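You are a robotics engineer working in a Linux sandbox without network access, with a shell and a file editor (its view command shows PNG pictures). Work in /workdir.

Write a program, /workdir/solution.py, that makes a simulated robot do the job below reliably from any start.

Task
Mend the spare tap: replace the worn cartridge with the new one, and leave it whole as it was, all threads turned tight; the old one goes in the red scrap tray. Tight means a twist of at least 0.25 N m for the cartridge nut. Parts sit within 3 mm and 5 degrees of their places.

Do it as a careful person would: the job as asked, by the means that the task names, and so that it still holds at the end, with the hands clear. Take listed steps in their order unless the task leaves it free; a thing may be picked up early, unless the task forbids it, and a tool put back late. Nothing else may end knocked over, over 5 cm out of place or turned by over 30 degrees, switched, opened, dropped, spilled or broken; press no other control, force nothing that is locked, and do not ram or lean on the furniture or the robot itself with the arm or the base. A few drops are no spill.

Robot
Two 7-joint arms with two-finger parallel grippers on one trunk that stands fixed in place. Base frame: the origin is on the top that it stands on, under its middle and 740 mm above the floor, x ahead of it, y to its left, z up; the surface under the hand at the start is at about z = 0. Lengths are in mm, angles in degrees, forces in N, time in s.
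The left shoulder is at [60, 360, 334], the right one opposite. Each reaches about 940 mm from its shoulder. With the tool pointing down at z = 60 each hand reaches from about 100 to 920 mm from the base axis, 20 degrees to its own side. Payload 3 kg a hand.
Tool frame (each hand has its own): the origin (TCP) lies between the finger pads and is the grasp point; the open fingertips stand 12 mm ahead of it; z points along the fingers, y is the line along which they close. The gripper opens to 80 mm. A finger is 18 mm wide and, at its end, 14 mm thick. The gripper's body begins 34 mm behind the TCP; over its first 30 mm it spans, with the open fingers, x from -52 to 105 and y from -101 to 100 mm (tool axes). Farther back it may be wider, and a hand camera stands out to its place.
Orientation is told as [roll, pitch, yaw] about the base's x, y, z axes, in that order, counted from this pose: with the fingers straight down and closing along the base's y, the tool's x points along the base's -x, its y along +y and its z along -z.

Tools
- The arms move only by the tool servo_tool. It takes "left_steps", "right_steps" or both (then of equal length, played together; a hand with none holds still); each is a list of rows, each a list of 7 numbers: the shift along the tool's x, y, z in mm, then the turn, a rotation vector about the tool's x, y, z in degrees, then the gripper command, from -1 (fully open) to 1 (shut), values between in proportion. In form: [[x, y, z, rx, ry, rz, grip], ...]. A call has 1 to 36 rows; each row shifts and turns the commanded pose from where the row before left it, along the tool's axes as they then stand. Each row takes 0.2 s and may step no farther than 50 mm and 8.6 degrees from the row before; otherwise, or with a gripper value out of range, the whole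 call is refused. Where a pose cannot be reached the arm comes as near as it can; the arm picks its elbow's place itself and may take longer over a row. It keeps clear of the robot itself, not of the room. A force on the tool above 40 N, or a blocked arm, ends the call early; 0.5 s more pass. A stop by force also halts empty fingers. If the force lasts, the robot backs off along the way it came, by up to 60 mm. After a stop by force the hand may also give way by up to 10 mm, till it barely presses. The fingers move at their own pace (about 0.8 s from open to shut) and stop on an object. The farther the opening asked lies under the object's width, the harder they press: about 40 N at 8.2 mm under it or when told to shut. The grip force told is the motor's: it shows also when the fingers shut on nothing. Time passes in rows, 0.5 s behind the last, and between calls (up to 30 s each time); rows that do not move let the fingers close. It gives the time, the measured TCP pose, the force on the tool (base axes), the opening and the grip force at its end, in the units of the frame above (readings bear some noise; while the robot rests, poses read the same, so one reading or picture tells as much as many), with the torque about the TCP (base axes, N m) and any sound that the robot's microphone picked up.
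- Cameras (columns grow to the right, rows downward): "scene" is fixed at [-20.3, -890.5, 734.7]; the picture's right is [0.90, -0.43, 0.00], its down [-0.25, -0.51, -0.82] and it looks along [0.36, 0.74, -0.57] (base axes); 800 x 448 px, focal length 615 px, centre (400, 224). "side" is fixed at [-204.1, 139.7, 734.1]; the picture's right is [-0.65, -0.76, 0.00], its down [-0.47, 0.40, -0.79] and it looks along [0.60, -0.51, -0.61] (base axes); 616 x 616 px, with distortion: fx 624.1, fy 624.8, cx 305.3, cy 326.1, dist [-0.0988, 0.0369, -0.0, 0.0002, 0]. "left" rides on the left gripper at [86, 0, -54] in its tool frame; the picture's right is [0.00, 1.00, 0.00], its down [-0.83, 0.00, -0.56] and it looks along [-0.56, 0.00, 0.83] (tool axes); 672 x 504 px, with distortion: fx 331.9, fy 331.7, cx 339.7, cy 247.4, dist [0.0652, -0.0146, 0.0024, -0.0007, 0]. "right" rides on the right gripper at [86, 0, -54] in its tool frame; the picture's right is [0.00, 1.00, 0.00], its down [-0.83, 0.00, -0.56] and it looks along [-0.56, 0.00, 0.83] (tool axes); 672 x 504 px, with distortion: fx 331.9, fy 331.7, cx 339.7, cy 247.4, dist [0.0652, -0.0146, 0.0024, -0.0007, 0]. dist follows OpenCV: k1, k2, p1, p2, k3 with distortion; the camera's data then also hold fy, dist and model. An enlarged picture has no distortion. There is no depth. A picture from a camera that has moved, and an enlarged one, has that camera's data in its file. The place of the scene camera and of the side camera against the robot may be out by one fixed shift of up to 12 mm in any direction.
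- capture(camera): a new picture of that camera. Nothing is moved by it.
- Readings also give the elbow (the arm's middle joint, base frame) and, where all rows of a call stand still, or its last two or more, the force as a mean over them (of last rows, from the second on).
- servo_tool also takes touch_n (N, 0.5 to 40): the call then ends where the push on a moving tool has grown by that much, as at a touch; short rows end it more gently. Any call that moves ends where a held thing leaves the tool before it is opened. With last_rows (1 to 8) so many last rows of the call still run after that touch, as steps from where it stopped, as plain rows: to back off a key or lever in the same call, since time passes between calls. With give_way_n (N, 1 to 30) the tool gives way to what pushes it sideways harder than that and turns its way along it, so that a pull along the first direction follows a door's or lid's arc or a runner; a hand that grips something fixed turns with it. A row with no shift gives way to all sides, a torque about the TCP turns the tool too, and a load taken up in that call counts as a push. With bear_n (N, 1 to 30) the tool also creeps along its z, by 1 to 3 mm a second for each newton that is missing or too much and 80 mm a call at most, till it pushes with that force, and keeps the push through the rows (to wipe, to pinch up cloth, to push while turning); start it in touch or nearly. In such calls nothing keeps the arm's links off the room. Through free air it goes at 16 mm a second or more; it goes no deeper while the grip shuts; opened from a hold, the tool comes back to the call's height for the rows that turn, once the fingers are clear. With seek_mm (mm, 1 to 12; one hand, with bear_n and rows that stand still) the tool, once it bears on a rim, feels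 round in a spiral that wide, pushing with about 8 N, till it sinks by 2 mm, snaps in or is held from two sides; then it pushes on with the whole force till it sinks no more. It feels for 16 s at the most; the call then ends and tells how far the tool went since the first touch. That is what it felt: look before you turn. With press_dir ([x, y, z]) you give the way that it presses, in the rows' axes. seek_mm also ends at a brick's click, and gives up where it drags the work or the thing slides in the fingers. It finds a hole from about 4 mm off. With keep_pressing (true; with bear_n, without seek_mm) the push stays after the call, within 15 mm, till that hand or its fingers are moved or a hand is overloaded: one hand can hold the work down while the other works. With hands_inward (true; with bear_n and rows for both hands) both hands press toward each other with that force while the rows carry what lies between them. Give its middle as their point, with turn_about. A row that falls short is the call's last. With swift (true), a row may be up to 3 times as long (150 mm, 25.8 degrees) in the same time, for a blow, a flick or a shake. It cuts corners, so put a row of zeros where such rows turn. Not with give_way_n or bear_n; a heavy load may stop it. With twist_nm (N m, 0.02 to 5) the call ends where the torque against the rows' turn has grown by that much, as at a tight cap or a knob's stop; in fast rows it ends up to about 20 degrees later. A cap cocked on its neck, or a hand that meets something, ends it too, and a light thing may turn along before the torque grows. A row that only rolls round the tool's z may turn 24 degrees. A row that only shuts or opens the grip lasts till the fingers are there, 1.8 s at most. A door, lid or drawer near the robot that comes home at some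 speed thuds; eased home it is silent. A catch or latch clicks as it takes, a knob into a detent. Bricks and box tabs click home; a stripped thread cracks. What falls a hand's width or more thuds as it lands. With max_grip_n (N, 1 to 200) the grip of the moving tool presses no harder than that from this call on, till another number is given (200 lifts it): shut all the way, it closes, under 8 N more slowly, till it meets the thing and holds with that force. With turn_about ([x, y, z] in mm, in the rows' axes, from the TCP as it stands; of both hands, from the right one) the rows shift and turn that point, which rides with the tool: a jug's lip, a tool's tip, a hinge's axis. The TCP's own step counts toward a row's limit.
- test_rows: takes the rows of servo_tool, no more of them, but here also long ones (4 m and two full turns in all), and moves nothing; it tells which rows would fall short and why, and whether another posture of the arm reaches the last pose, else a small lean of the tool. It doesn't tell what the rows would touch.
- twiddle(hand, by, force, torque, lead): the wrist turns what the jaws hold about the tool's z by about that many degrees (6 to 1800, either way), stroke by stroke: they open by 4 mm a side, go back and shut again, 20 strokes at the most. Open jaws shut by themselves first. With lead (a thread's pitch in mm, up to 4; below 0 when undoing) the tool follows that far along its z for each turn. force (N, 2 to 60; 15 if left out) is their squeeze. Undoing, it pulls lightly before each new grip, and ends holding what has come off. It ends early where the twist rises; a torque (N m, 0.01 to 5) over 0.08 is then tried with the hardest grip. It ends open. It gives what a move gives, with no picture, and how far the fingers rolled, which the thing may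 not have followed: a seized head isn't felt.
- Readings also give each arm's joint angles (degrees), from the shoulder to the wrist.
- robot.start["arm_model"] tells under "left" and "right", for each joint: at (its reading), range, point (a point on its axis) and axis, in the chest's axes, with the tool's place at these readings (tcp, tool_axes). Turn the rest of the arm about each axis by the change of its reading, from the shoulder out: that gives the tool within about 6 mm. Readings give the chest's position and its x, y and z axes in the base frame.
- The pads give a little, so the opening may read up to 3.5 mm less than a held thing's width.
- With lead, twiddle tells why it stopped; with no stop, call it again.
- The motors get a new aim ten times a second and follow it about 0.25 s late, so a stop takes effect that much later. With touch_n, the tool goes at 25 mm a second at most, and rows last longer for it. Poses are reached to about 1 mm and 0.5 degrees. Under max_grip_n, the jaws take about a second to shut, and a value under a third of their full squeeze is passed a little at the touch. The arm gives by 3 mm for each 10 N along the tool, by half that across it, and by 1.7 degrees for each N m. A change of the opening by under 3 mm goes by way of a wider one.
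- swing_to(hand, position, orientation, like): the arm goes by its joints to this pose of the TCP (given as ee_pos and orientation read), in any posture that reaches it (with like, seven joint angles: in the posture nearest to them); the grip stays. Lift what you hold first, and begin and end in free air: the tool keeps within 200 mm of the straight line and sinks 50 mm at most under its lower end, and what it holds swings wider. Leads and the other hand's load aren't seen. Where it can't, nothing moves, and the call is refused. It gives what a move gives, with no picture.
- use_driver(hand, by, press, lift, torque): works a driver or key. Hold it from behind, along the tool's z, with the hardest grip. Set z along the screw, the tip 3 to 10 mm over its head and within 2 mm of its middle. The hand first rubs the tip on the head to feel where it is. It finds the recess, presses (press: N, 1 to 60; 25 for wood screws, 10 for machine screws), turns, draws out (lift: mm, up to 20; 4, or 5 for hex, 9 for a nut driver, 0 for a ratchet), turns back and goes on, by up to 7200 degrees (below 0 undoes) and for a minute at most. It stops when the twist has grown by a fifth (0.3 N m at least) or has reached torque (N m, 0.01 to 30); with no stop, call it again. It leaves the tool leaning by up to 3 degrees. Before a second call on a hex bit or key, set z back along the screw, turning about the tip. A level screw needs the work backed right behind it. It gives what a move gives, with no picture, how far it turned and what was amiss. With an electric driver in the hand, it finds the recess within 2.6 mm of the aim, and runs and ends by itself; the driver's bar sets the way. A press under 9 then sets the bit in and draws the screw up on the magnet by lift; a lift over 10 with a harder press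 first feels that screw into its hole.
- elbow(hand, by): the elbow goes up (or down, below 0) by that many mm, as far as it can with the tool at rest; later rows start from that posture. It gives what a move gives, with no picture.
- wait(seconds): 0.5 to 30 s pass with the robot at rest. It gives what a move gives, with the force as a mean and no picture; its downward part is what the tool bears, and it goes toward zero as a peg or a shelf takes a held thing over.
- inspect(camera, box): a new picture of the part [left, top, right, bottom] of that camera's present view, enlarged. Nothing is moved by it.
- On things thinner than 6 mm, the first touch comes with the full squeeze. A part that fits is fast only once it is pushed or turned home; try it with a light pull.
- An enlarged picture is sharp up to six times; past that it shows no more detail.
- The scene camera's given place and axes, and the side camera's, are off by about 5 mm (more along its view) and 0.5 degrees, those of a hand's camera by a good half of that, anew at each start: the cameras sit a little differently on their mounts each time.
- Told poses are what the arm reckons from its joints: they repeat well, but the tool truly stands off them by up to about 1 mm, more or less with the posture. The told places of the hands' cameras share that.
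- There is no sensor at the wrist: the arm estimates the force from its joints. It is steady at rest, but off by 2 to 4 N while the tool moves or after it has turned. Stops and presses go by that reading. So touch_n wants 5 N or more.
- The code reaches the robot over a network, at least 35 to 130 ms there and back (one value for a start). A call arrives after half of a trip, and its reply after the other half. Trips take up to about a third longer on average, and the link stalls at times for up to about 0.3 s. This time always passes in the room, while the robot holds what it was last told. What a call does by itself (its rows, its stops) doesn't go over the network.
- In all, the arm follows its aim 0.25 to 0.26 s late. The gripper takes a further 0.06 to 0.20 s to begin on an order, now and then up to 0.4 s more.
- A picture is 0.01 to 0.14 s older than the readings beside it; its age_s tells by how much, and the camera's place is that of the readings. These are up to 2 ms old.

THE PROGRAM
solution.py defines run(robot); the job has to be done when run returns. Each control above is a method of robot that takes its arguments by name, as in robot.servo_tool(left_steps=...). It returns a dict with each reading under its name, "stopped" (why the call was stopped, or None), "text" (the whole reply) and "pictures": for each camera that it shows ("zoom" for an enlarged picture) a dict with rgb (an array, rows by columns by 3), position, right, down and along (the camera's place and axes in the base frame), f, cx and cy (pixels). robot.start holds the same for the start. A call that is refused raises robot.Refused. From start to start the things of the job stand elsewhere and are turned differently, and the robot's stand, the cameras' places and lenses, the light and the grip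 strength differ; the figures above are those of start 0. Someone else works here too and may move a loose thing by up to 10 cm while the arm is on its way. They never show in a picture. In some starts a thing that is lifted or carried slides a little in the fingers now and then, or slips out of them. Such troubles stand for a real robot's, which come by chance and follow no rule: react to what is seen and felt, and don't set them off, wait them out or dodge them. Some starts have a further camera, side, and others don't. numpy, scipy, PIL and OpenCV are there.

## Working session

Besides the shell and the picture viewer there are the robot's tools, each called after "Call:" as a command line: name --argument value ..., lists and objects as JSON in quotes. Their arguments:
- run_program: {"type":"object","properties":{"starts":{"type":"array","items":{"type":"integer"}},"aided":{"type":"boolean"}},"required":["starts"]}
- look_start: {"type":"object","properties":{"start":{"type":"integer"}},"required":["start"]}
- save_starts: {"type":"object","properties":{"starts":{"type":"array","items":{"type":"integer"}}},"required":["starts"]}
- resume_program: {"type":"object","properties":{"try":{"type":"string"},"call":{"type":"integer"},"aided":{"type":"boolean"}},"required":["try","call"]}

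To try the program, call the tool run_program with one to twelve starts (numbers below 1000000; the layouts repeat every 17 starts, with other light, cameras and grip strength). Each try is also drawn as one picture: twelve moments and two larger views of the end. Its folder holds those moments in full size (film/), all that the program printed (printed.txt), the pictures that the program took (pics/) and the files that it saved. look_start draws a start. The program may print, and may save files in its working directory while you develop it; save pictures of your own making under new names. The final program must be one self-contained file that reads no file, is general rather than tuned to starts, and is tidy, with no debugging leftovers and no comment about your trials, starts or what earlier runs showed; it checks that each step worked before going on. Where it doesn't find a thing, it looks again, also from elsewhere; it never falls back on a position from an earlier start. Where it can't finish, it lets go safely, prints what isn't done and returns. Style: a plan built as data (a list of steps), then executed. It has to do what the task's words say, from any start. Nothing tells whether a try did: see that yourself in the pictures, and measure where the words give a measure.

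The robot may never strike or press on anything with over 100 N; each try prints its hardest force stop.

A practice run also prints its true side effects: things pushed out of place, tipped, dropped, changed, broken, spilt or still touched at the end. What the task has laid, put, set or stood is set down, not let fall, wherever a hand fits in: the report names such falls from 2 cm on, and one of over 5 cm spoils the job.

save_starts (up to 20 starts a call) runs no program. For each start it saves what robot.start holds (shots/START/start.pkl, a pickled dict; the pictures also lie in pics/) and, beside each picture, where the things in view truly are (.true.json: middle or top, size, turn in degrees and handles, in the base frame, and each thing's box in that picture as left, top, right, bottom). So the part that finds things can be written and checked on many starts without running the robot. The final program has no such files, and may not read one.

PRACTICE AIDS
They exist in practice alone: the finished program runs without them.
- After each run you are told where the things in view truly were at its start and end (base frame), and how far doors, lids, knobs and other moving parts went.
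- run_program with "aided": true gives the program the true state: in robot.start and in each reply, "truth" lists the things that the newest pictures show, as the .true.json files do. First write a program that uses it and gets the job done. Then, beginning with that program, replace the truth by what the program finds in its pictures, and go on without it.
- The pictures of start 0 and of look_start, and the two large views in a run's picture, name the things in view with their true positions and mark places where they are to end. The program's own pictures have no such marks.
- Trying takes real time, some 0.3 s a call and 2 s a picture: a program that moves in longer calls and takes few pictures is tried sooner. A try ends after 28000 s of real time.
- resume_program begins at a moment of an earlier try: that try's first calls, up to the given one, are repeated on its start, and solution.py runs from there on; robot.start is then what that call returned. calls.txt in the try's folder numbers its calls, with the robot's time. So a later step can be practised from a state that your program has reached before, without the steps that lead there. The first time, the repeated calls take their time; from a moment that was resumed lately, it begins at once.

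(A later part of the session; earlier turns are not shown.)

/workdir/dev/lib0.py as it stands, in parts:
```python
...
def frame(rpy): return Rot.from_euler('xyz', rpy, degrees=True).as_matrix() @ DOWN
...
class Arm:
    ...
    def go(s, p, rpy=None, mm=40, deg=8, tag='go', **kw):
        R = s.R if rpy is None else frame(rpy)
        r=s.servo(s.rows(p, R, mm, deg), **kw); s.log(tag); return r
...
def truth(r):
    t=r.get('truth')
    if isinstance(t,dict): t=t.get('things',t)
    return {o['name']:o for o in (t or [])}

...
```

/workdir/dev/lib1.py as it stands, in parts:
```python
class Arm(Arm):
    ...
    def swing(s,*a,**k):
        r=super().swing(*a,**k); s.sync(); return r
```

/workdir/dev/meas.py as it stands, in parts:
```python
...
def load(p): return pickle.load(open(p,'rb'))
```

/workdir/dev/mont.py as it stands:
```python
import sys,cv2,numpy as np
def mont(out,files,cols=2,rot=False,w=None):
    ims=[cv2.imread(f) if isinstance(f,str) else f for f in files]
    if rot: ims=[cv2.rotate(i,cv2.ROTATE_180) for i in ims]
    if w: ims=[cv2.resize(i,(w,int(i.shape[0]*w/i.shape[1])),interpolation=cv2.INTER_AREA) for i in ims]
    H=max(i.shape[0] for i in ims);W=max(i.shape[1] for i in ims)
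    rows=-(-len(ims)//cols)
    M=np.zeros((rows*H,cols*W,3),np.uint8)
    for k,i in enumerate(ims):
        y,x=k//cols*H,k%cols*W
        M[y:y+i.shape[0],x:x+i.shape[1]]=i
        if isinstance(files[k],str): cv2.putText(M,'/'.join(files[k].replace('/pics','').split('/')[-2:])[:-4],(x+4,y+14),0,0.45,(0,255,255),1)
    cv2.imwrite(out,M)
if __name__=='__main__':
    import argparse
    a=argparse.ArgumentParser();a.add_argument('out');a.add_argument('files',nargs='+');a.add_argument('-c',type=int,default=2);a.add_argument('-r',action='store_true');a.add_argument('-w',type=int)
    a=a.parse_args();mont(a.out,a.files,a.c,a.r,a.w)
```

```bash
cd /workdir; sed 's/the force on the tool changed.*//' runs/015_start8/printed.txt | sed -n 8,70p | cut -c1-170; ls runs/015_start8/film
```

```text
go t 8.0 p [285.2, -199.8, 122.6] o [0.1, 0.0, 0.0] F [0.3, -2.7, -6.0] T [0.09, 0.17, -0.03] w 37.4 g 30.7 
go t 9.0 p [285.3, -200.0, 126.2] o [0.1, 0.0, 0.0] F [-1.0, -0.3, -2.0] T [0.22, -0.02, -0.02] w 37.4 g 31.0 ['heard: pop']
go t 9.9 p [285.1, -199.9, 128.0] o [0.1, 0.0, 0.0] F [-1.2, 0.3, -2.1] T [-0.03, 0.08, -0.05] w 37.4 g 31.0 
go t 11.1 p [285.0, -199.9, 130.6] o [0.1, 0.0, 0.0] F [-1.3, -0.4, -2.0] T [0.03, -0.14, 0.01] w 37.4 g 31.0 
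go t 12.0 p [285.2, -199.9, 132.3] o [0.1, 0.0, 0.0] F [-1.0, -0.8, -1.5] T [0.08, 0.17, -0.16] w 37.4 g 31.1 
go t 13.2 p [284.4, -199.8, 145.6] o [0.1, 0.1, 0.0] F [-1.2, -0.9, -2.4] T [0.09, 0.0, 0.01] w 37.4 g 31.3 
-- 1 0 0
go t 13.9 p [286.1, -199.4, 143.1] o [0.1, 0.1, 0.0] F [-1.7, -1.0, -1.5] T [0.13, 0.01, -0.1] w 37.4 g 31.0 
go t 17.1 p [285.3, -199.7, 122.6] o [0.1, 0.0, 0.0] F [-1.9, 2.3, 0.6] T [-0.09, -0.01, 0.0] w 37.4 g 31.0 ['heard: snap', "stopped in row 13 (left hand): 
    spare tap lever [313.0, -200.0, 121.0] -90.0 0 [108.0, 133.0]
bear t 18.7 p [285.4, -199.7, 122.6] o [0.1, -0.1, 0.0] F [-4.81, 9.87, 16.52] T [-0.02, -0.06, -0.03] w 37.4 g 31.1 
    spare tap lever [313.0, -200.0, 121.0] -90.0 0 [108.0, 133.0]
go t 20.4 p [285.7, -200.2, 135.2] o [0.2, 0.1, 0.0] F [-1.6, 1.7, -1.9] T [-0.1, -0.08, -0.15] w 37.4 g 31.0 ['heard: pop']
-- 2 0 0
go t 21.1 p [285.8, -200.0, 135.4] o [0.1, 0.1, 0.0] F [-2.6, 0.2, -2.6] T [0.09, 0.06, -0.16] w 37.4 g 31.1 
go t 23.6 p [285.2, -199.5, 122.7] o [0.1, -0.1, 0.0] F [-5.1, 4.6, -0.4] T [-0.18, -0.14, 0.26] w 37.4 g 30.9 ['heard: snap', "stopped in row 10 (left hand): 
    spare tap lever [313.0, -200.0, 121.0] -90.0 0 [108.0, 133.0]
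bear t 25.2 p [285.2, -199.5, 122.6] o [0.1, -0.1, 0.0] F [-10.01, 11.77, 16.83] T [-0.03, -0.18, 0.24] w 37.4 g 30.6 
    spare tap lever [313.0, -200.0, 121.0] -90.0 0 [108.0, 133.0]
go t 26.8 p [286.1, -199.7, 134.5] o [0.4, 0.3, -0.1] F [-6.6, 5.6, -2.2] T [-0.3, 0.16, 0.01] w 37.4 g 31.2 ['heard: pop']
-- 0 -1.5 0
go t 27.6 p [286.0, -200.5, 134.7] o [0.1, 0.4, -0.1] F [-4.9, 9.4, 0.2] T [-0.15, 0.26, 0.2] w 37.4 g 30.8 
go t 29.6 p [285.9, -200.3, 126.1] o [0.1, 0.4, -0.2] F [-2.3, 3.7, -1.6] T [-0.07, -0.13, -0.04] w 37.4 g 31.3 ["stopped in row 8 (left hand): 
    spare tap lever [313.0, -201.0, 124.0] -90.0 1 [111.0, 137.0]
bear t 31.2 p [285.7, -200.4, 122.9] o [0.2, 0.2, -0.2] F [-8.05, 16.47, 14.67] T [0.19, -0.25, 0.01] w 37.4 g 31.5 ['heard: snap']
    spare tap lever [313.0, -201.0, 121.0] -90.0 0 [108.0, 134.0]
go t 32.9 p [285.5, -200.4, 132.1] o [-0.1, 0.2, 0.3] F [-4.7, 8.6, -6.4] T [0.16, -0.13, 0.12] w 37.4 g 30.4 ['heard: pop']
-- -3 0 0
go t 33.6 p [285.3, -200.3, 134.4] o [-0.4, 0.0, 0.4] F [1.0, 4.7, -5.0] T [0.15, -0.11, -0.04] w 37.4 g 31.0 
go t 36.0 p [285.3, -199.7, 122.5] o [-0.1, 0.0, 0.4] F [0.6, 5.5, 2.4] T [0.12, -0.09, 0.01] w 37.4 g 31.4 ['heard: snap', "stopped in row 9 (left hand): 
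    spare tap lever [313.0, -200.0, 121.0] -90.0 0 [108.0, 133.0]
bear t 37.7 p [285.3, -199.7, 122.5] o [-0.2, -0.1, 0.5] F [0.12, 14.64, 16.78] T [0.18, 0.17, 0.06] w 37.4 g 31.0 
    spare tap lever [313.0, -200.0, 121.0] -90.0 0 [108.0, 133.0]
go t 39.3 p [284.5, -200.3, 134.0] o [-0.1, -0.3, 0.1] F [7.9, 3.6, -4.3] T [0.0, 0.09, 0.02] w 37.4 g 31.7 ['heard: pop']
-- 0 0 6
go t 40.0 p [285.0, -200.6, 134.4] o [0.0, 0.0, 5.9] F [4.6, 7.2, -2.8] T [-0.02, 0.04, 0.07] w 37.4 g 31.2 
go t 41.3 p [285.0, -200.6, 133.8] o [0.2, -0.1, 6.0] F [0.6, 4.1, -0.2] T [0.18, -0.13, 0.0] w 37.4 g 30.8 ["stopped in row 4 (left hand): 
    spare tap lever [312.0, -198.0, 132.0] -84.0 0 [120.0, 145.0]
bear t 42.9 p [285.1, -199.8, 122.2] o [0.1, 0.1, 5.8] F [0.25, 12.77, 9.65] T [0.34, -0.21, 0.21] w 37.4 g 31.3 ['heard: snap']
    spare tap lever [312.0, -197.0, 121.0] -84.0 0 [108.0, 133.0]
go t 44.5 p [285.0, -200.5, 135.1] o [-0.2, 0.0, 6.0] F [3.8, 5.7, -3.3] T [0.24, 0.1, -0.03] w 37.4 g 30.9 ['heard: pop']
-- 0 0 -12
go t 45.7 p [282.8, -203.5, 138.3] o [-0.6, -0.2, -11.9] F [0.5, -0.8, -0.3] T [0.3, 0.02, 0.02] w 37.4 g 30.8 
go t 47.1 p [283.3, -202.8, 138.0] o [-0.5, -0.2, -11.9] F [-0.7, 0.2, 0.8] T [-0.23, -0.12, -0.04] w 37.4 g 30.6 ["stopped in row 4 (left hand): 
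    spare tap lever [310.0, -209.0, 137.0] -102.0 1 [124.0, 150.0]
bear t 48.7 p [283.5, -203.3, 137.9] o [-0.3, -0.3, -11.9] F [-3.72, 6.41, 16.33] T [0.07, -0.03, -0.06] w 37.4 g 30.4 
    spare tap lever [310.0, -209.0, 137.0] -102.0 0 [124.0, 149.0]
go t 49.8 p [285.0, -199.3, 135.1] o [0.0, 0.2, -12.1] F [-0.6, -0.7, -0.6] T [-0.3, -0.07, -0.03] w 37.4 g 30.9 
-- 0 0 0
go t 50.7 p [285.0, -199.2, 134.8] o [0.1, 0.2, -0.3] F [-1.0, 0.3, -1.8] T [-0.23, 0.01, 0.03] w 37.4 g 31.4 
go t 53.1 p [285.1, -199.7, 122.3] o [0.0, 0.2, -0.4] F [-0.2, -2.2, 0.3] T [-0.08, -0.22, 0.0] w 37.4 g 30.8 ['heard: snap', "stopped in row 9 (left hand): 
    spare tap lever [313.0, -200.0, 121.0] -90.0 0 [108.0, 133.0]
bear t 54.7 p [285.1, -199.7, 122.3] o [0.0, 0.1, -0.4] F [-1.66, 4.28, 16.66] T [0.15, -0.16, -0.01] w 37.4 g 31.5 
    spare tap lever [313.0, -200.0, 121.0] -90.0 0 [108.0, 133.0]
go t 56.3 p [284.7, -199.3, 135.4] o [0.0, 0.1, 0.1] F [0.1, -1.2, -0.7] T [0.1, -0.08, 0.01] w 37.4 g 30.8 ['heard: pop']
go t 57.5 p [284.6, -199.8, 162.2] o [-0.1, 0.1, 0.1] F [-0.4, 1.3, -1.1] T [-0.12, -0.13, -0.25] w 37.4 g 30.9 
SHORT t 61.0 p [240.0, -309.4, 161.7] o [0.0, 0.0, 0.2] F [0.0, 0.0, 0.9] T [0.03, -0.02, -0.13] w 37.4 g 30.9 ['left hand out of reach, approached as far as the arm can:
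Traceback (most recent call last):
  File "solution.py", line 124, in run
00_0s.png
01_6s.png
02_11s.png
03_17s.png
04_24s.png
05_30s.png
06_36s.png
07_41s.png
08_47s.png
09_53s.png
10_61s.png
11_61s.png
```

```bash
cd /workdir; for s in 3 8; do ls -l --time-style=full-iso runs/015_start$s/pics | awk '{print $7,$9}' | sed -n '2p;12p;$p'; ls -l --time-style=full-iso runs/015_start$s | awk '{print $7,$9}'; done; python3 - <<'EOF'
import pickle,json
s=pickle.load(open('shots/0/start.pkl','rb'))
print(s.keys()); print(json.dumps(s['arm_model'],default=lambda o:o.tolist()))
print(s['text'])
EOF
```

```text
00:00:00.000000000 000_left.json
00:00:00.000000000 020_left.json
00:00:00.000000000 062_left.png
 
00:00:00.000000000 calls.txt
01:20:56.753701556 film
00:00:00.000000000 film.png
01:20:28.139593459 pics
01:20:35.122982914 printed.txt
01:18:40.324206573 solution.py
00:00:00.000000000 000_left.json
00:00:00.000000000 020_left.json
00:00:00.000000000 062_left.png
 
00:00:00.000000000 calls.txt
01:20:48.113701192 film
00:00:00.000000000 film.png
01:20:20.159159321 pics
01:20:27.945700341 printed.txt
01:18:40.130152874 solution.py
dict_keys(['stopped', 'text', 'clock', 'left_ee_pos', 'left_orientation', 'left_contact_force', 'left_ft_torque', 'left_width', 'left_grasp_force', 'left_joint angles', 'left_elbow', 'right_ee_pos', 'right_orientation', 'right_contact_force', 'right_ft_torque', 'right_width', 'right_grasp_force', 'right_joint angles', 'right_elbow', 'chest position', 'chest axes', 'pictures', 'arm_model'])
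{"left": {"at": [43.89, 9.31, 3.42, 96.99, -0.55, 73.73, 47.45], "range": [[-164.0, 164.0], [-99.0, 99.0], [-164.0, 164.0], [6.0, 174.0], [-164.0, 164.0], [-33.0, 179.0], [-209.0, 119.0]], "point": [[60.0, 360.0, 0.0], [60.0, 360.0, 0.0], [96.9, 324.6, 311.9], [152.0, 264.7, 298.5], [417.7, -23.2, 270.1], [417.7, -23.2, 270.1], [477.1, -88.0, 163.0]], "axis": [[0.0, 0.0, -1.0], [0.6932, 0.7207, 0.0], [-0.1166, 0.1122, -0.9868], [0.7344, 0.6786, -0.0097], [-0.6494, 0.7068, 0.2804], [0.7363, 0.6767, -0.0004], [0.0005, 0.0001, 1.0]], "slides": [false, false, false, false, false, false, false], "tcp": [477.1, -88.0, 63.0], "tool_axes": [[-1.0, -0.0005, 0.0005], [-0.0005, 1.0, -0.0001], [-0.0005, -0.0001, -1.0]]}, "right": {"at": [-26.01, -29.54, -1.48, 142.85, -0.84, 66.67, -27.04], "range": [[-164.0, 164.0], [-99.0, 99.0], [-164.0, 164.0], [6.0, 174.0], [-164.0, 164.0], [-33.0, 179.0], [-209.0, 119.0]], "point": [[60.0, -360.0, 0.0], [60.0, -360.0, 0.0], [-80.0, -291.7, 275.0], [-16.4, -325.1, 315.6], [326.4, -500.9, 239.3], [326.4, -500.9, 239.3], [404.8, -540.9, 132.4]], "axis": [[0.0, 0.0, 1.0], [0.4385, 0.8987, 0.0], [-0.443, 0.2162, 0.87], [0.4586, 0.8885, 0.0128], [0.8183, -0.4167, -0.3959], [0.4535, 0.8912, -0.0006], [-0.0002, -0.0006, -1.0]], "slides": [false, false, false, false, false, false, false], "tcp": [404.7, -541.0, 32.4], "tool_axes": [[-1.0, -0.0013, 0.0002], [-0.0013, 1.0, -0.0006], [-0.0002, -0.0006, -1.0]]}}
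clock: 0.0
left_ee_pos: [476.9, -88.0, 397.0]
left_orientation: [0.0, 0.0, 0.1]
left_contact_force: [0.0, 0.0, 0.0]
left_ft_torque: [0.0, 0.0, 0.0]
left_width: 80.0
left_grasp_force: 0.1
left_joint angles: [43.9, 9.3, 3.4, 97.0, -0.6, 73.7, 47.4]
left_elbow: [152.1, 265.2, 632.9]
right_ee_pos: [404.9, -540.9, 366.4]
right_orientation: [0.0, 0.0, 0.1]
right_contact_force: [0.0, 0.0, 0.0]
right_ft_torque: [0.0, 0.0, 0.0]
right_width: 80.0
right_grasp_force: 0.1
right_joint angles: [-26.0, -29.5, -1.5, 142.9, -0.8, 66.7, -27.0]
right_elbow: [-15.9, -324.9, 650.1]
chest position: [-0.1, -0.2, 333.9]
chest axes: [[1.0, 0.0004, 0.0], [-0.0004, 1.0, 0.0], [0.0, 0.0, 1.0]]
```

View /workdir/runs/015_start3/film.png

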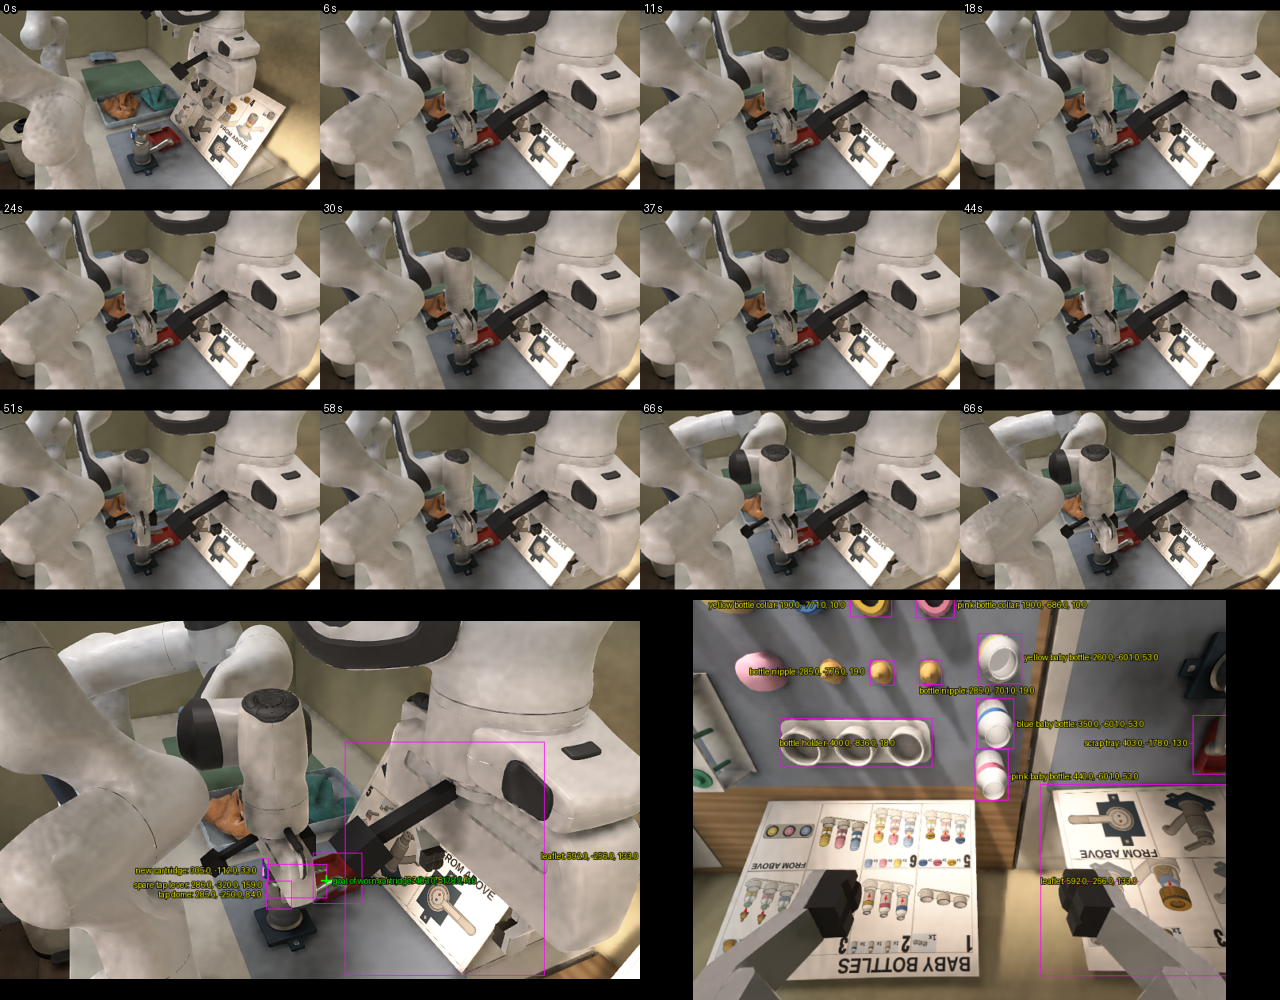

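```bash
cd /workdir; cat > dev/e12.py <<'EOF'
import re
def run(robot):
    L=Arm(robot,'left'); Rr=Arm(robot,'right')
    T=truth(robot.start)
    LAY={0:(235,-300,341,-270),16:(185,-250,86,-229),15:(235,-250,87,-161)}
    import os
    k=int(os.getcwd().split('start')[-1])%17 if 'start' in os.getcwd() else 0
    print(os.getcwd())
    x,y,cx,cy=LAY[k]
    def scan(p):
        out=''
        for yaw in range(30,-300,-15):
            rows=[];cp,cR=L.cp.copy(),L.cR.copy()
            way=[(cp,yaw/2),(cp,yaw),(np.array([p[0],p[1],cp[2]]),yaw),(np.array(p,float),yaw)]
            for q,w in way:
                R=frame([0,0,w]); rows.append([*map(float,cR.T@(q-cp)),*map(float,Rot.from_matrix(cR.T@R).as_rotvec(degrees=True)),-1]); cp,cR=q,R
            t=robot.test_rows(left_steps=rows)['text']
            m=re.findall(r'short by ([\d.]+) mm and ([\d.]+)',t)
            out+=' %d:%s'%(yaw,'ok' if not m else '%d/%d'%(float(m[-1][0]),float(m[-1][1])))
            if m: last=t
        print(p,out)
        if '/' in out: print('    ',last[:400])
    Rr.swing([300,-650,400],[0,0,0],like=[-50,-20,0,130,0,70,-50]); print(Rr.q)
    L.go([300,-130,200],[0,0,0])
    for park,like in ((None,None),(([60,-740,420],[0,0,-90]),[-90,-20,0,130,0,70,0]),(([60,-860,400],[0,0,-90]),[-90,10,0,100,0,70,0])):
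        if park:
            Rr.swing(*park,like=like); print(Rr.q)
        for p in ([x,y,92],[cx,cy,62],[x,y,200],[150,-100,20]):
            scan(p)
    robot.capture(camera='scene')
EOF
cat dev/lib0.py dev/lib1.py dev/e12.py > solution.py
```

```text
(no output)
```

Call:
run_program --starts '[0,16]' --aided true

```text
start 0: the program ran to its end; ended at 39 s after 269 calls; force stops 0; side effects: none; picture: runs/016_start0/film.png
truly, at the start (base frame, mm): new cartridge middle [341.0, -270.0, 33.0], turned -85.0 degrees; tap dome middle [235.0, -300.0, 84.0], turned -90.0 degrees; spare tap lever middle [263.0, -300.0, 121.0], turned -90.0 degrees; red scrap tray top [340.0, -156.0, 4.0], turned 88.0 degrees; pink baby bottle middle [390.0, -651.0, 53.0], turned -105.0 degrees; blue baby bottle middle [300.0, -651.0, 53.0], turned -80.0 degrees; leaflet middle [562.0, -322.0, 133.0], turned -91.0 degrees; teal baby t-shirt middle [439.0, 48.0, 25.0], its own corners (two of the hem, then the upper outer ends) [[490.0, 108.0, 6.0], [484.0, 83.0, 5.0], [523.0, 30.0, 9.0], [423.0, 86.0, 10.0]], the middle of its top edge [391.0, 42.0, 9.0], 29% lying open; scrap tray middle [340.0, -156.0, 13.0], turned -92.0 degrees; laundry tray middle [355.0, 45.0, 18.0], turned -90.0 degrees
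truly, at the end (base frame, mm): new cartridge middle [341.0, -270.0, 33.0], turned -85.0 degrees; tap dome middle [235.0, -300.0, 84.0], turned -90.0 degrees; spare tap lever middle [263.0, -300.0, 121.0], turned -90.0 degrees; red scrap tray top [340.0, -156.0, 4.0], turned 88.0 degrees; scrap tray middle [340.0, -156.0, 13.0], turned -92.0 degrees; orange baby t-shirt middle [265.0, 59.0, 23.0], its own corners (two of the hem, then the upper outer ends) [[268.0, 44.0, 9.0], [275.0, 62.0, 5.0], [207.0, 119.0, 5.0], [345.0, 64.0, 5.0]], the middle of its top edge [253.0, -41.0, 6.0], 29% lying open; laundry tray middle [355.0, 45.0, 18.0], turned -90.0 degrees; teal baby t-shirt middle [439.0, 48.0, 25.0], its own corners (two of the hem, then the upper outer ends) [[490.0, 108.0, 6.0], [484.0, 83.0, 5.0], [523.0, 30.0, 9.0], [423.0, 86.0, 10.0]], the middle of its top edge [391.0, 42.0, 9.0], 29% lying open; leaflet middle [562.0, -322.0, 133.0], turned -91.0 degrees; yellow bottle collar middle [140.0, -821.0, 10.0], turned -90.0 degrees; pink bottle collar middle [140.0, -736.0, 10.0], turned -90.0 degrees; bottle nipple middle [235.0, -826.0, 19.0], turned -90.0 degrees; bottle nipple middle [235.0, -751.0, 19.0], turned -90.0 degrees
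w 3, 4 (row 3: the arm would meet the other arm; short by 28.0 mm and 0.0 degrees; no clear posture reaches the last pose from here; it does with the tool turned by [-26.0, -15.0, 0.0] degrees about the base axes)
[341, -270, 62]  30:ok 15:ok 0:ok -15:ok -30:ok -45:ok -60:ok -75:ok -90:ok -105:ok -120:ok -135:ok -150:ok -165:ok -180:ok -195:ok -210:ok -225:ok -240:ok -255:ok -270:ok -285:ok
[235, -300, 200]  30:34/0 15:33/0 0:34/0 -15:33/0 -30:55/0 -45:68/0 -60:61/0 -75:43/0 -90:27/0 -105:26/0 -120:23/0 -135:23/0 -150:21/0 -165:21/0 -180:26/0 -195:54/0 -210:61/0 -225:58/0 -240:60/0 -255:58/0 -270:46/0 -285:28/0
     left hand would fall short: row 3, 4 (row 3: the arm would meet the other arm; short by 28.0 mm and 0.0 degrees; no clear posture reaches the last pose from here; it does with the tool turned by [-29.0, 8.0, 0.0] degrees about the base axes)
[150, -100, 20]  30:ok 15:ok 0:ok -15:ok -30:ok -45:ok -60:ok -75:ok -90:ok -105:ok -120:ok -135:ok -150:ok -165:ok -180:ok -195:ok -210:ok -225:ok -240:ok -255:ok -270:ok -285:ok
swing t 28.6 p [60.2, -860.5, 400.1] o [0.1, 0.1, -89.8] F [0.1, 2.8, -0.3] T [-0.78, 0.09, -0.17] w 80.0 g 0.1 
[-91.2, -10.5, 1.2, 120.3, 0.3, 70.4, -0.4]
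[235, -300, 92]  30:9/0 15:9/0 0:10/0 -15:10/0 -30:50/0 -45:63/0 -60:55/0 -75:37/0 -90:16/0 -105:10/0 -120:9/0 -135:9/0 -150:10/0 -165:10/0 -180:21/0 -195:51/0 -210:57/0 -225:54/0 -240:55/0 -255:54/0 -270:41/0 -285:23/0
     left hand would fall short: row 3, 4 (row 3: the arm would meet the other arm; short by 23.0 mm and 0.0 degrees; no clear posture reaches the last pose from here; it does with the tool turned by [-26.0, -15.0, 0.0] degrees about the base axes)
[341, -270, 62]  30:ok 15:ok 0:ok -15:ok -30:ok -45:ok -60:ok -75:ok -90:ok -105:ok -120:ok -135:ok -150:ok -165:ok -180:ok -195:ok -210:ok -225:ok -240:ok -255:ok -270:ok -285:ok
[235, -300, 200]  30:9/0 15:9/0 0:10/0 -15:10/0 -30:50/0 -45:63/0 -60:55/0 -75:37/0 -90:16/0 -105:10/0 -120:9/0 -135:9/0 -150:10/0 -165:10/0 -180:21/0 -195:51/0 -210:57/0 -225:54/0 -240:55/0 -255:54/0 -270:41/0 -285:23/0
     left hand would fall short: row 3, 4 (row 3: the arm would meet the other arm; short by 23.0 mm and 0.0 degrees; no clear posture reaches the last pose from here; it does with the tool turned by [-29.0, 8.0, 0.0] degrees about the base axes)
[150, -100, 20]  30:ok 15:ok 0:ok -15:ok -30:ok -45:ok -60:ok -75:ok -90:ok -105:ok -120:ok -135:ok -150:ok -165:ok -180:ok -195:ok -210:ok -225:ok -240:ok -255:ok -270:ok -285:ok

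start 16: the program ran to its end; ended at 32 s after 269 calls; force stops 0; side effects: none; picture: runs/016_start16/film.png
truly, at the start (base frame, mm): new cartridge middle [86.0, -229.0, 33.0], turned 58.0 degrees; tap dome middle [185.0, -250.0, 84.0], turned -90.0 degrees; spare tap lever middle [213.0, -250.0, 121.0], turned -90.0 degrees; red scrap tray top [284.0, -107.0, 4.0], turned 99.0 degrees; pink baby bottle middle [340.0, -601.0, 53.0], turned -105.0 degrees; leaflet middle [504.0, -265.0, 133.0], turned -90.0 degrees; blue baby bottle middle [250.0, -601.0, 53.0], turned -80.0 degrees; teal baby t-shirt middle [389.0, 98.0, 25.0], its own corners (two of the hem, then the upper outer ends) [[440.0, 158.0, 6.0], [434.0, 133.0, 5.0], [473.0, 80.0, 9.0], [373.0, 136.0, 10.0]], the middle of its top edge [341.0, 92.0, 9.0], 29% lying open
truly, at the end (base frame, mm): new cartridge middle [86.0, -229.0, 33.0], turned 58.0 degrees; tap dome middle [185.0, -250.0, 84.0], turned -90.0 degrees; spare tap lever middle [213.0, -250.0, 121.0], turned -90.0 degrees; red scrap tray top [284.0, -107.0, 4.0], turned 99.0 degrees; scrap tray middle [284.0, -107.0, 13.0], turned -81.0 degrees; leaflet middle [504.0, -265.0, 133.0], turned -90.0 degrees; laundry tray middle [305.0, 95.0, 18.0], turned -90.0 degrees; teal baby t-shirt middle [389.0, 98.0, 25.0], its own corners (two of the hem, then the upper outer ends) [[440.0, 158.0, 6.0], [434.0, 133.0, 5.0], [473.0, 80.0, 9.0], [373.0, 136.0, 10.0]], the middle of its top edge [341.0, 92.0, 9.0], 29% lying open; orange baby t-shirt middle [215.0, 108.0, 23.0], its own corners (two of the hem, then the upper outer ends) [[218.0, 94.0, 9.0], [225.0, 112.0, 5.0], [157.0, 169.0, 5.0], [295.0,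 114.0, 5.0]], the middle of its top edge [203.0, 9.0, 6.0], 29% lying open; yellow bottle collar middle [90.0, -771.0, 10.0], turned -90.0 degrees; bottle nipple middle [185.0, -776.0, 19.0], turned -90.0 degrees; bottle vent middle [217.0, -1071.0, 50.0], turned -90.0 degrees; pink bottle collar middle [90.0, -686.0, 10.0], turned -90.0 degrees; bottle vent middle [275.0, -1071.0, 50.0], turned -90.0 degrees
20:63/0 -135:63/0 -150:69/0 -165:81/0 -180:78/0 -195:78/0 -210:81/0 -225:66/0 -240:63/0 -255:63/0 -270:63/0 -285:63/0
     left hand would fall short: row 3, 4 (row 3: the arm would meet the other arm; short by 63.0 mm and 0.0 degrees; no clear posture reaches the last pose from here)
[185, -250, 200]  30:6/0 15:6/0 0:27/0 -15:48/0 -30:56/0 -45:47/0 -60:22/0 -75:6/0 -90:6/0 -105:6/0 -120:6/0 -135:8/0 -150:14/0 -165:32/0 -180:47/0 -195:49/0 -210:47/0 -225:49/0 -240:45/0 -255:26/0 -270:8/0 -285:6/0
     left hand would fall short: row 3, 4 (row 3: the arm would meet the other arm; short by 6.0 mm and 0.0 degrees; no clear posture reaches the last pose from here)
[150, -100, 20]  30:ok 15:ok 0:ok -15:ok -30:ok -45:ok -60:ok -75:ok -90:ok -105:ok -120:ok -135:ok -150:ok -165:ok -180:ok -195:ok -210:ok -225:ok -240:ok -255:ok -270:ok -285:ok
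swing t 23.8 p [59.7, -860.2, 399.8] o [0.2, 0.1, -90.0] F [1.1, 1.0, 1.9] T [-0.06, 0.22, 0.02] w 80.0 g 0.0 
[-91.4, -10.5, 1.2, 120.4, 0.5, 70.2, -0.4]
[185, -250, 92]  30:84/0 15:12/0 0:23/0 -15:43/0 -30:51/0 -45:39/0 -60:17/0 -75:27/0 -90:81/0 -105:79/0 -120:ok -135:4/0 -150:10/0 -165:29/0 -180:42/0 -195:44/0 -210:42/0 -225:44/0 -240:40/0 -255:21/0 -270:4/0 -285:12/0
     left hand would fall short: row 4 (row 4: the arm would meet the robot's body; short by 12.0 mm and 0.0 degrees; no clear posture reaches the last pose from here; it does with the tool turned by [-14.0, 4.0, 0.0] degrees about the base axes)
[86, -229, 62]  30:38/0 15:62/0 0:80/0 -15:81/0 -30:66/0 -45:38/0 -60:138/0 -75:46/0 -90:46/0 -105:46/0 -120:18/0 -135:43/0 -150:62/0 -165:72/0 -180:68/0 -195:69/0 -210:71/0 -225:59/0 -240:24/0 -255:118/0 -270:15/0 -285:29/0
     left hand would fall short: row 3, 4 (row 3: the arm would meet the other arm; short by 29.0 mm and 0.0 degrees; no clear posture reaches the last pose from here)
[185, -250, 200]  30:ok 15:ok 0:23/0 -15:43/0 -30:51/0 -45:39/0 -60:17/0 -75:ok -90:ok -105:ok -120:ok -135:4/0 -150:10/0 -165:29/0 -180:42/0 -195:44/0 -210:42/0 -225:44/0 -240:40/0 -255:21/0 -270:4/0 -285:ok
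     left hand would fall short: row 3, 4 (row 3: the arm would meet the other arm; short by 4.0 mm and 0.0 degrees; no clear posture reaches the last pose from here; it does with the tool turned by [-11.0, 11.0, 0.0] degrees about the base axes)
[150, -100, 20]  30:ok 15:ok 0:ok -15:ok -30:ok -45:ok -60:ok -75:ok -90:ok -105:ok -120:ok -135:ok -150:ok -165:ok -180:ok -195:ok -210:ok -225:ok -240:ok -255:ok -270:ok -285:ok
```

```bash
cd /workdir; for s in 0 16; do sed 's/left hand would fall short//; s/no clear posture reaches the last pose from here/NCP/; s#/0 # #g' runs/016_start$s/printed.txt | grep -v '150, -100\|341, -270' | cut -c1-260; done; python3 dev/mont.py my/m1.png runs/016_start0/film/11*.png runs/016_start16/film/11*.png shots/16/pics/000_side.png shots/15/pics/000_scene.png -c 2 -w 700
```

```text
/workdir/runs/016_start0
swing t 1.4 p [300.0, -650.2, 400.1] o [0.1, -0.1, 0.1] F [0.5, -0.1, 0.4] T [-0.19, -0.01, 0.05] w 80.0 g 0.1 
[-48.4, -33.0, -1.7, 140.5, -0.8, 72.4, -49.7]
go t 3.5 p [299.6, -129.9, 200.4] o [0.0, -0.1, 0.1] F [-0.8, -0.6, 0.5] T [-0.1, -0.11, -0.04] w 80.0 g 0.1 
[235, -300, 92]  30:23 15:94 0:12 -15:ok -30:ok -45:24 -60:77 -75:73 -90:57 -105:37 -120:12 -135:ok -150:ok -165:ok -180:ok -195:ok -210:41 -225:70 -240:65 -255:65 -270:68 -285:57/0
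     : row 3, 4 (row 3: the arm would meet the other arm; short by 57.0 mm and 0.0 degrees; NCP; it does with the tool turned by [-26.0, -15.0, 0.0] degrees about the base axes)
[235, -300, 200]  30:23 15:ok 0:ok -15:ok -30:ok -45:ok -60:77 -75:73 -90:57 -105:37 -120:12 -135:ok -150:ok -165:ok -180:ok -195:ok -210:41 -225:70 -240:65 -255:65 -270:68 -285:57/0
     : row 3, 4 (row 3: the arm would meet the other arm; short by 57.0 mm and 0.0 degrees; NCP; it does with the tool turned by [-15.0, 26.0, 0.0] degrees about the base axes)
swing t 16.2 p [59.5, -740.0, 419.9] o [0.2, -0.3, -90.1] F [0.5, 2.1, -1.0] T [-0.66, 0.12, -0.04] w 80.0 g 0.1 
[-92.8, -32.7, 2.2, 137.5, 1.4, 75.0, -1.2]
[235, -300, 92]  30:34 15:33 0:34 -15:33 -30:55 -45:68 -60:61 -75:43 -90:27 -105:26 -120:23 -135:23 -150:21 -165:21 -180:26 -195:54 -210:61 -225:58 -240:60 -255:58 -270:46 -285:28/0
     : row 3, 4 (row 3: the arm would meet the other arm; short by 28.0 mm and 0.0 degrees; NCP; it does with the tool turned by [-26.0, -15.0, 0.0] degrees about the base axes)
[235, -300, 200]  30:34 15:33 0:34 -15:33 -30:55 -45:68 -60:61 -75:43 -90:27 -105:26 -120:23 -135:23 -150:21 -165:21 -180:26 -195:54 -210:61 -225:58 -240:60 -255:58 -270:46 -285:28/0
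     : row 3, 4 (row 3: the arm would meet the other arm; short by 28.0 mm and 0.0 degrees; NCP; it does with the tool turned by [-29.0, 8.0, 0.0] degrees about the base axes)
swing t 28.6 p [60.2, -860.5, 400.1] o [0.1, 0.1, -89.8] F [0.1, 2.8, -0.3] T [-0.78, 0.09, -0.17] w 80.0 g 0.1 
[-91.2, -10.5, 1.2, 120.3, 0.3, 70.4, -0.4]
[235, -300, 92]  30:9 15:9 0:10 -15:10 -30:50 -45:63 -60:55 -75:37 -90:16 -105:10 -120:9 -135:9 -150:10 -165:10 -180:21 -195:51 -210:57 -225:54 -240:55 -255:54 -270:41 -285:23/0
     : row 3, 4 (row 3: the arm would meet the other arm; short by 23.0 mm and 0.0 degrees; NCP; it does with the tool turned by [-26.0, -15.0, 0.0] degrees about the base axes)
[235, -300, 200]  30:9 15:9 0:10 -15:10 -30:50 -45:63 -60:55 -75:37 -90:16 -105:10 -120:9 -135:9 -150:10 -165:10 -180:21 -195:51 -210:57 -225:54 -240:55 -255:54 -270:41 -285:23/0
     : row 3, 4 (row 3: the arm would meet the other arm; short by 23.0 mm and 0.0 degrees; NCP; it does with the tool turned by [-29.0, 8.0, 0.0] degrees about the base axes)
/workdir/runs/016_start16
swing t 1.7 p [299.8, -649.9, 400.1] o [0.2, -0.1, 0.1] F [1.1, -0.1, 0.2] T [-0.1, 0.18, 0.04] w 80.0 g 0.1 
[-48.3, -32.9, -1.8, 140.4, -0.9, 72.6, -49.6]
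go t 4.2 p [299.3, -130.3, 199.6] o [0.0, 0.0, 0.0] F [1.6, -0.1, 0.5] T [0.31, 0.27, 0.09] w 80.0 g 0.1 
[185, -250, 92]  30:31 15:31 0:31 -15:34 -30:64 -45:78 -60:75 -75:57 -90:32 -105:31 -120:31 -135:31 -150:31 -165:32 -180:45 -195:65 -210:74 -225:71 -240:71 -255:73 -270:61 -285:43/0
     : row 3, 4 (row 3: the arm would meet the other arm; short by 43.0 mm and 0.0 degrees; NCP; it does with the tool turned by [-26.0, -15.0, 0.0] degrees about the base axes)
[86, -229, 62]  30:85 15:87 0:103 -15:125 -30:140 -45:140 -60:108 -75:87 -90:87 -105:87 -120:87 -135:87 -150:94 -165:111 -180:127 -195:136 -210:133 -225:133 -240:136 -255:119 -270:90 -285:85/0
     : row 3, 4 (row 3: the arm would meet the other arm; short by 85.0 mm and 0.0 degrees; NCP)
[185, -250, 200]  30:31 15:31 0:31 -15:34 -30:64 -45:78 -60:75 -75:57 -90:32 -105:31 -120:31 -135:31 -150:31 -165:32 -180:45 -195:65 -210:74 -225:71 -240:71 -255:73 -270:61 -285:43/0
     : row 3, 4 (row 3: the arm would meet the other arm; short by 43.0 mm and 0.0 degrees; NCP; it does with the tool turned by [-15.0, 26.0, 0.0] degrees about the base axes)
swing t 14.2 p [59.6, -740.2, 420.0] o [0.4, 0.0, -90.2] F [0.6, 0.7, 3.4] T [-0.09, 0.22, 0.02] w 80.0 g 0.0 
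[-93.0, -32.5, 2.2, 137.2, 1.6, 75.2, -1.3]
[185, -250, 92]  30:6 15:6 0:27 -15:48 -30:56 -45:47 -60:22 -75:6 -90:6 -105:6 -120:6 -135:8 -150:14 -165:32 -180:47 -195:49 -210:47 -225:49 -240:45 -255:26 -270:8 -285:6/0
     : row 3, 4 (row 3: the arm would meet the other arm; short by 6.0 mm and 0.0 degrees; NCP; it does with the tool turned by [-14.0, 4.0, 0.0] degrees about the base axes)
[86, -229, 62]  30:63 15:69 0:87 -15:91 -30:74 -45:63 -60:63 -75:63 -90:63 -105:63 -120:63 -135:63 -150:69 -165:81 -180:78 -195:78 -210:81 -225:66 -240:63 -255:63 -270:63 -285:63/0
     : row 3, 4 (row 3: the arm would meet the other arm; short by 63.0 mm and 0.0 degrees; NCP)
[185, -250, 200]  30:6 15:6 0:27 -15:48 -30:56 -45:47 -60:22 -75:6 -90:6 -105:6 -120:6 -135:8 -150:14 -165:32 -180:47 -195:49 -210:47 -225:49 -240:45 -255:26 -270:8 -285:6/0
     : row 3, 4 (row 3: the arm would meet the other arm; short by 6.0 mm and 0.0 degrees; NCP)
swing t 23.8 p [59.7, -860.2, 399.8] o [0.2, 0.1, -90.0] F [1.1, 1.0, 1.9] T [-0.06, 0.22, 0.02] w 80.0 g 0.0 
[-91.4, -10.5, 1.2, 120.4, 0.5, 70.2, -0.4]
[185, -250, 92]  30:84 15:12 0:23 -15:43 -30:51 -45:39 -60:17 -75:27 -90:81 -105:79 -120:ok -135:4 -150:10 -165:29 -180:42 -195:44 -210:42 -225:44 -240:40 -255:21 -270:4 -285:12/0
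     : row 4 (row 4: the arm would meet the robot's body; short by 12.0 mm and 0.0 degrees; NCP; it does with the tool turned by [-14.0, 4.0, 0.0] degrees about the base axes)
[86, -229, 62]  30:38 15:62 0:80 -15:81 -30:66 -45:38 -60:138 -75:46 -90:46 -105:46 -120:18 -135:43 -150:62 -165:72 -180:68 -195:69 -210:71 -225:59 -240:24 -255:118 -270:15 -285:29/0
     : row 3, 4 (row 3: the arm would meet the other arm; short by 29.0 mm and 0.0 degrees; NCP)
[185, -250, 200]  30:ok 15:ok 0:23 -15:43 -30:51 -45:39 -60:17 -75:ok -90:ok -105:ok -120:ok -135:4 -150:10 -165:29 -180:42 -195:44 -210:42 -225:44 -240:40 -255:21 -270:4 -285:ok
     : row 3, 4 (row 3: the arm would meet the other arm; short by 4.0 mm and 0.0 degrees; NCP; it does with the tool turned by [-11.0, 11.0, 0.0] degrees about the base axes)
```

View /workdir/my/m1.png

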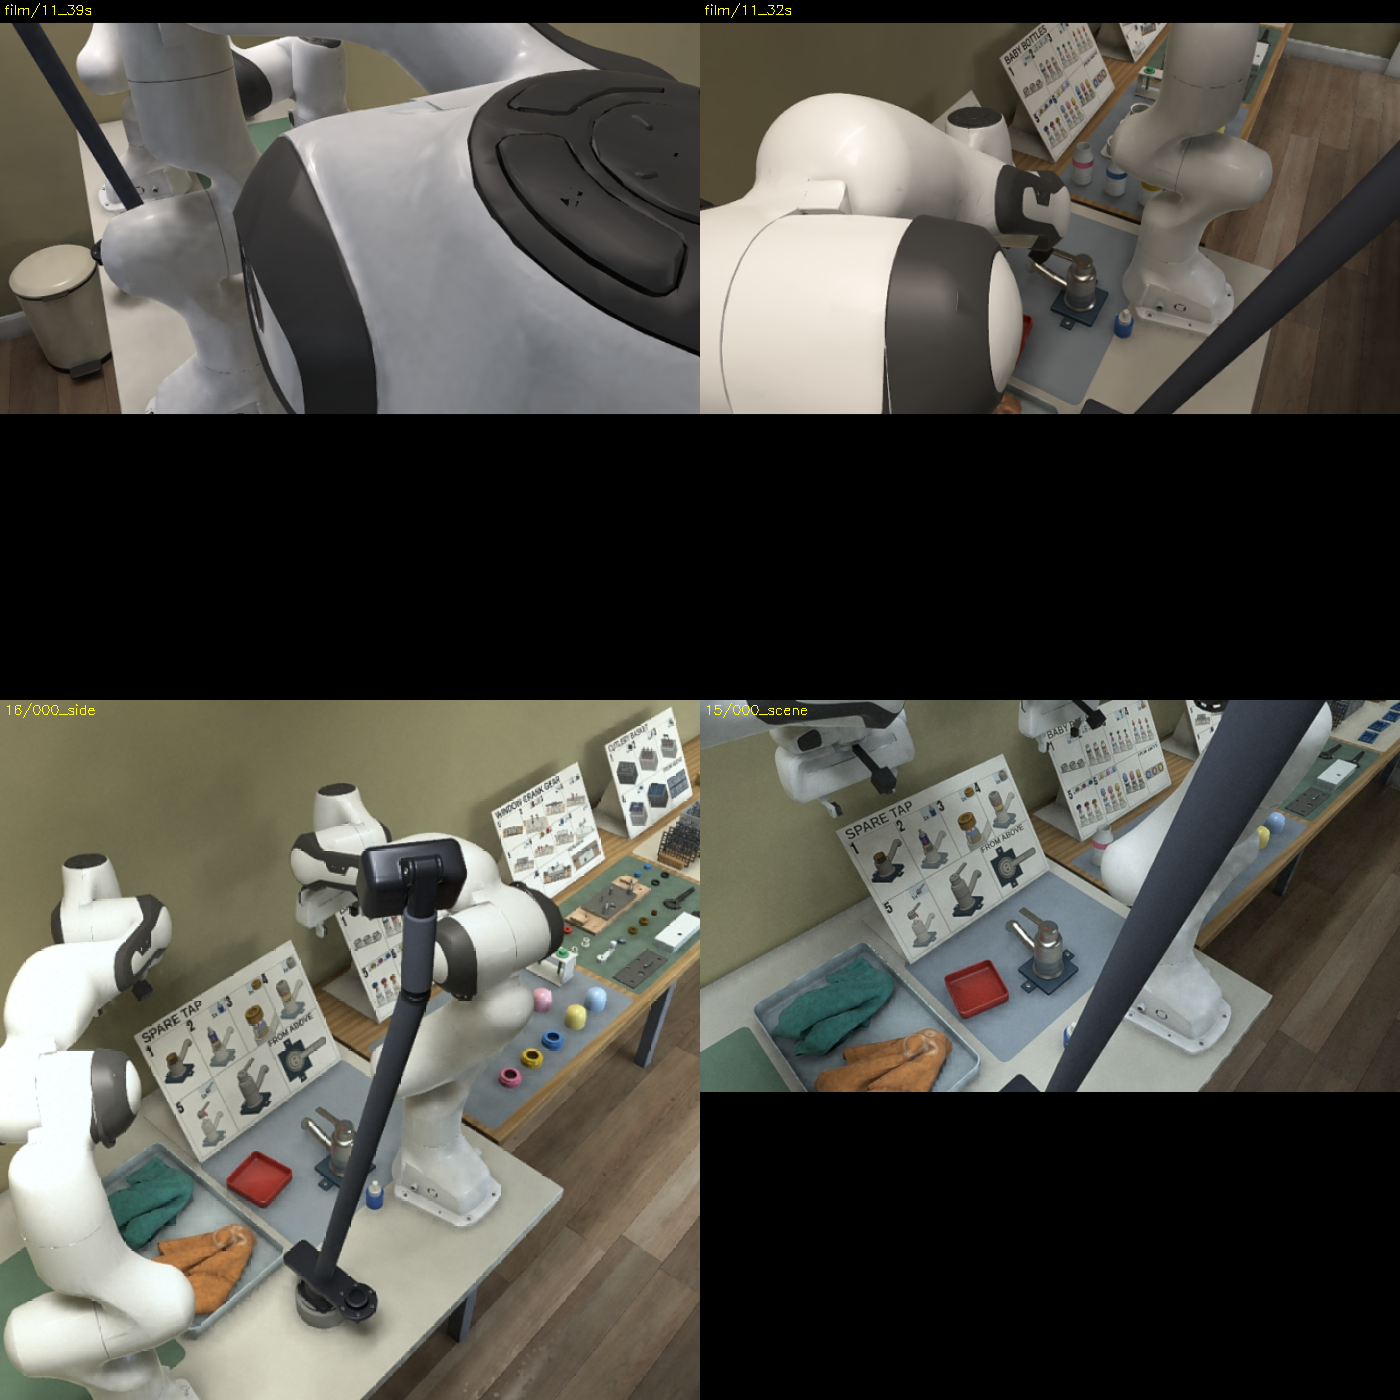

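```bash
cd /workdir; cat > dev/e13.py <<'EOF'
import re
def run(robot):
    L=Arm(robot,'left'); Rr=Arm(robot,'right')
    def test(way):
        rows=[];cp,cR=L.cp.copy(),L.cR.copy()
        for q,R in way:
            q=np.array(q,float); rows.append([*map(float,cR.T@(q-cp)),*map(float,Rot.from_matrix(cR.T@R).as_rotvec(degrees=True)),-1]); cp,cR=q,R
        t=robot.test_rows(left_steps=rows)['text']
        m=re.search(r'\(row (\d+): ([^;]*); short by ([\d.]+)',t)
        return (int(m[1]),m[2][-12:],m[3]) if m else None if 'every' in t else (0,t,0)
    def scan(p,y0,lean=0):
        az=math.atan2(p[1]+360,p[0]-60); out=np.array([math.cos(az),math.sin(az),0])
        F=lambda w: frame([0,0,w])@Rot.from_euler('y',lean,degrees=True).as_matrix()
        top=np.array([p[0],p[1],180.])
        way=[(L.cp,frame([0,0,y0/2])),(L.cp,F(y0)),(top+100*out,F(y0)),(top,F(y0)),(p,F(y0))]
        res=[]
        for sg in (1,-1):
            r=test(way+[(p,F(y0+sg*8*i)) for i in range(1,16)])
            if r and r[0]<=5: res=r; break
            res.append('all' if r is None else (round(y0+sg*8*(r[0]-6)),r[1]))
        print('  ',p,round(y0),lean,res)
    L.go([300,-100,250],[0,0,0])
    for p in ([235,-300,92],[235,-250,92],[185,-250,92],[86,-229,62],[87,-161,62]):
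        az=math.degrees(math.atan2(p[1]+360,p[0]-60))
        for d in (0,15) if p[0] in(235,185) and p!=[235,-250,92] else (0,):
            j=max(-160,az-180+d); a=math.radians(j)
            try: Rr.swing([60+480*math.cos(a),-360+480*math.sin(a),420],[0,0,j],like=[j,0,0,110,0,70,0]); print(Rr.q)
            except robot.Refused as e: print(e); continue
            scan(p,az-180); scan(p,az-90);scan(p,az-270)
            if az<45: scan(p,az)
            if p[2]==62: scan(p,az-180,-20); scan(p,-122,-20)
            print(L.q)
    robot.capture(camera='scene')
EOF
cat dev/lib0.py dev/lib1.py dev/e13.py > solution.py
```

```text
(no output)
```

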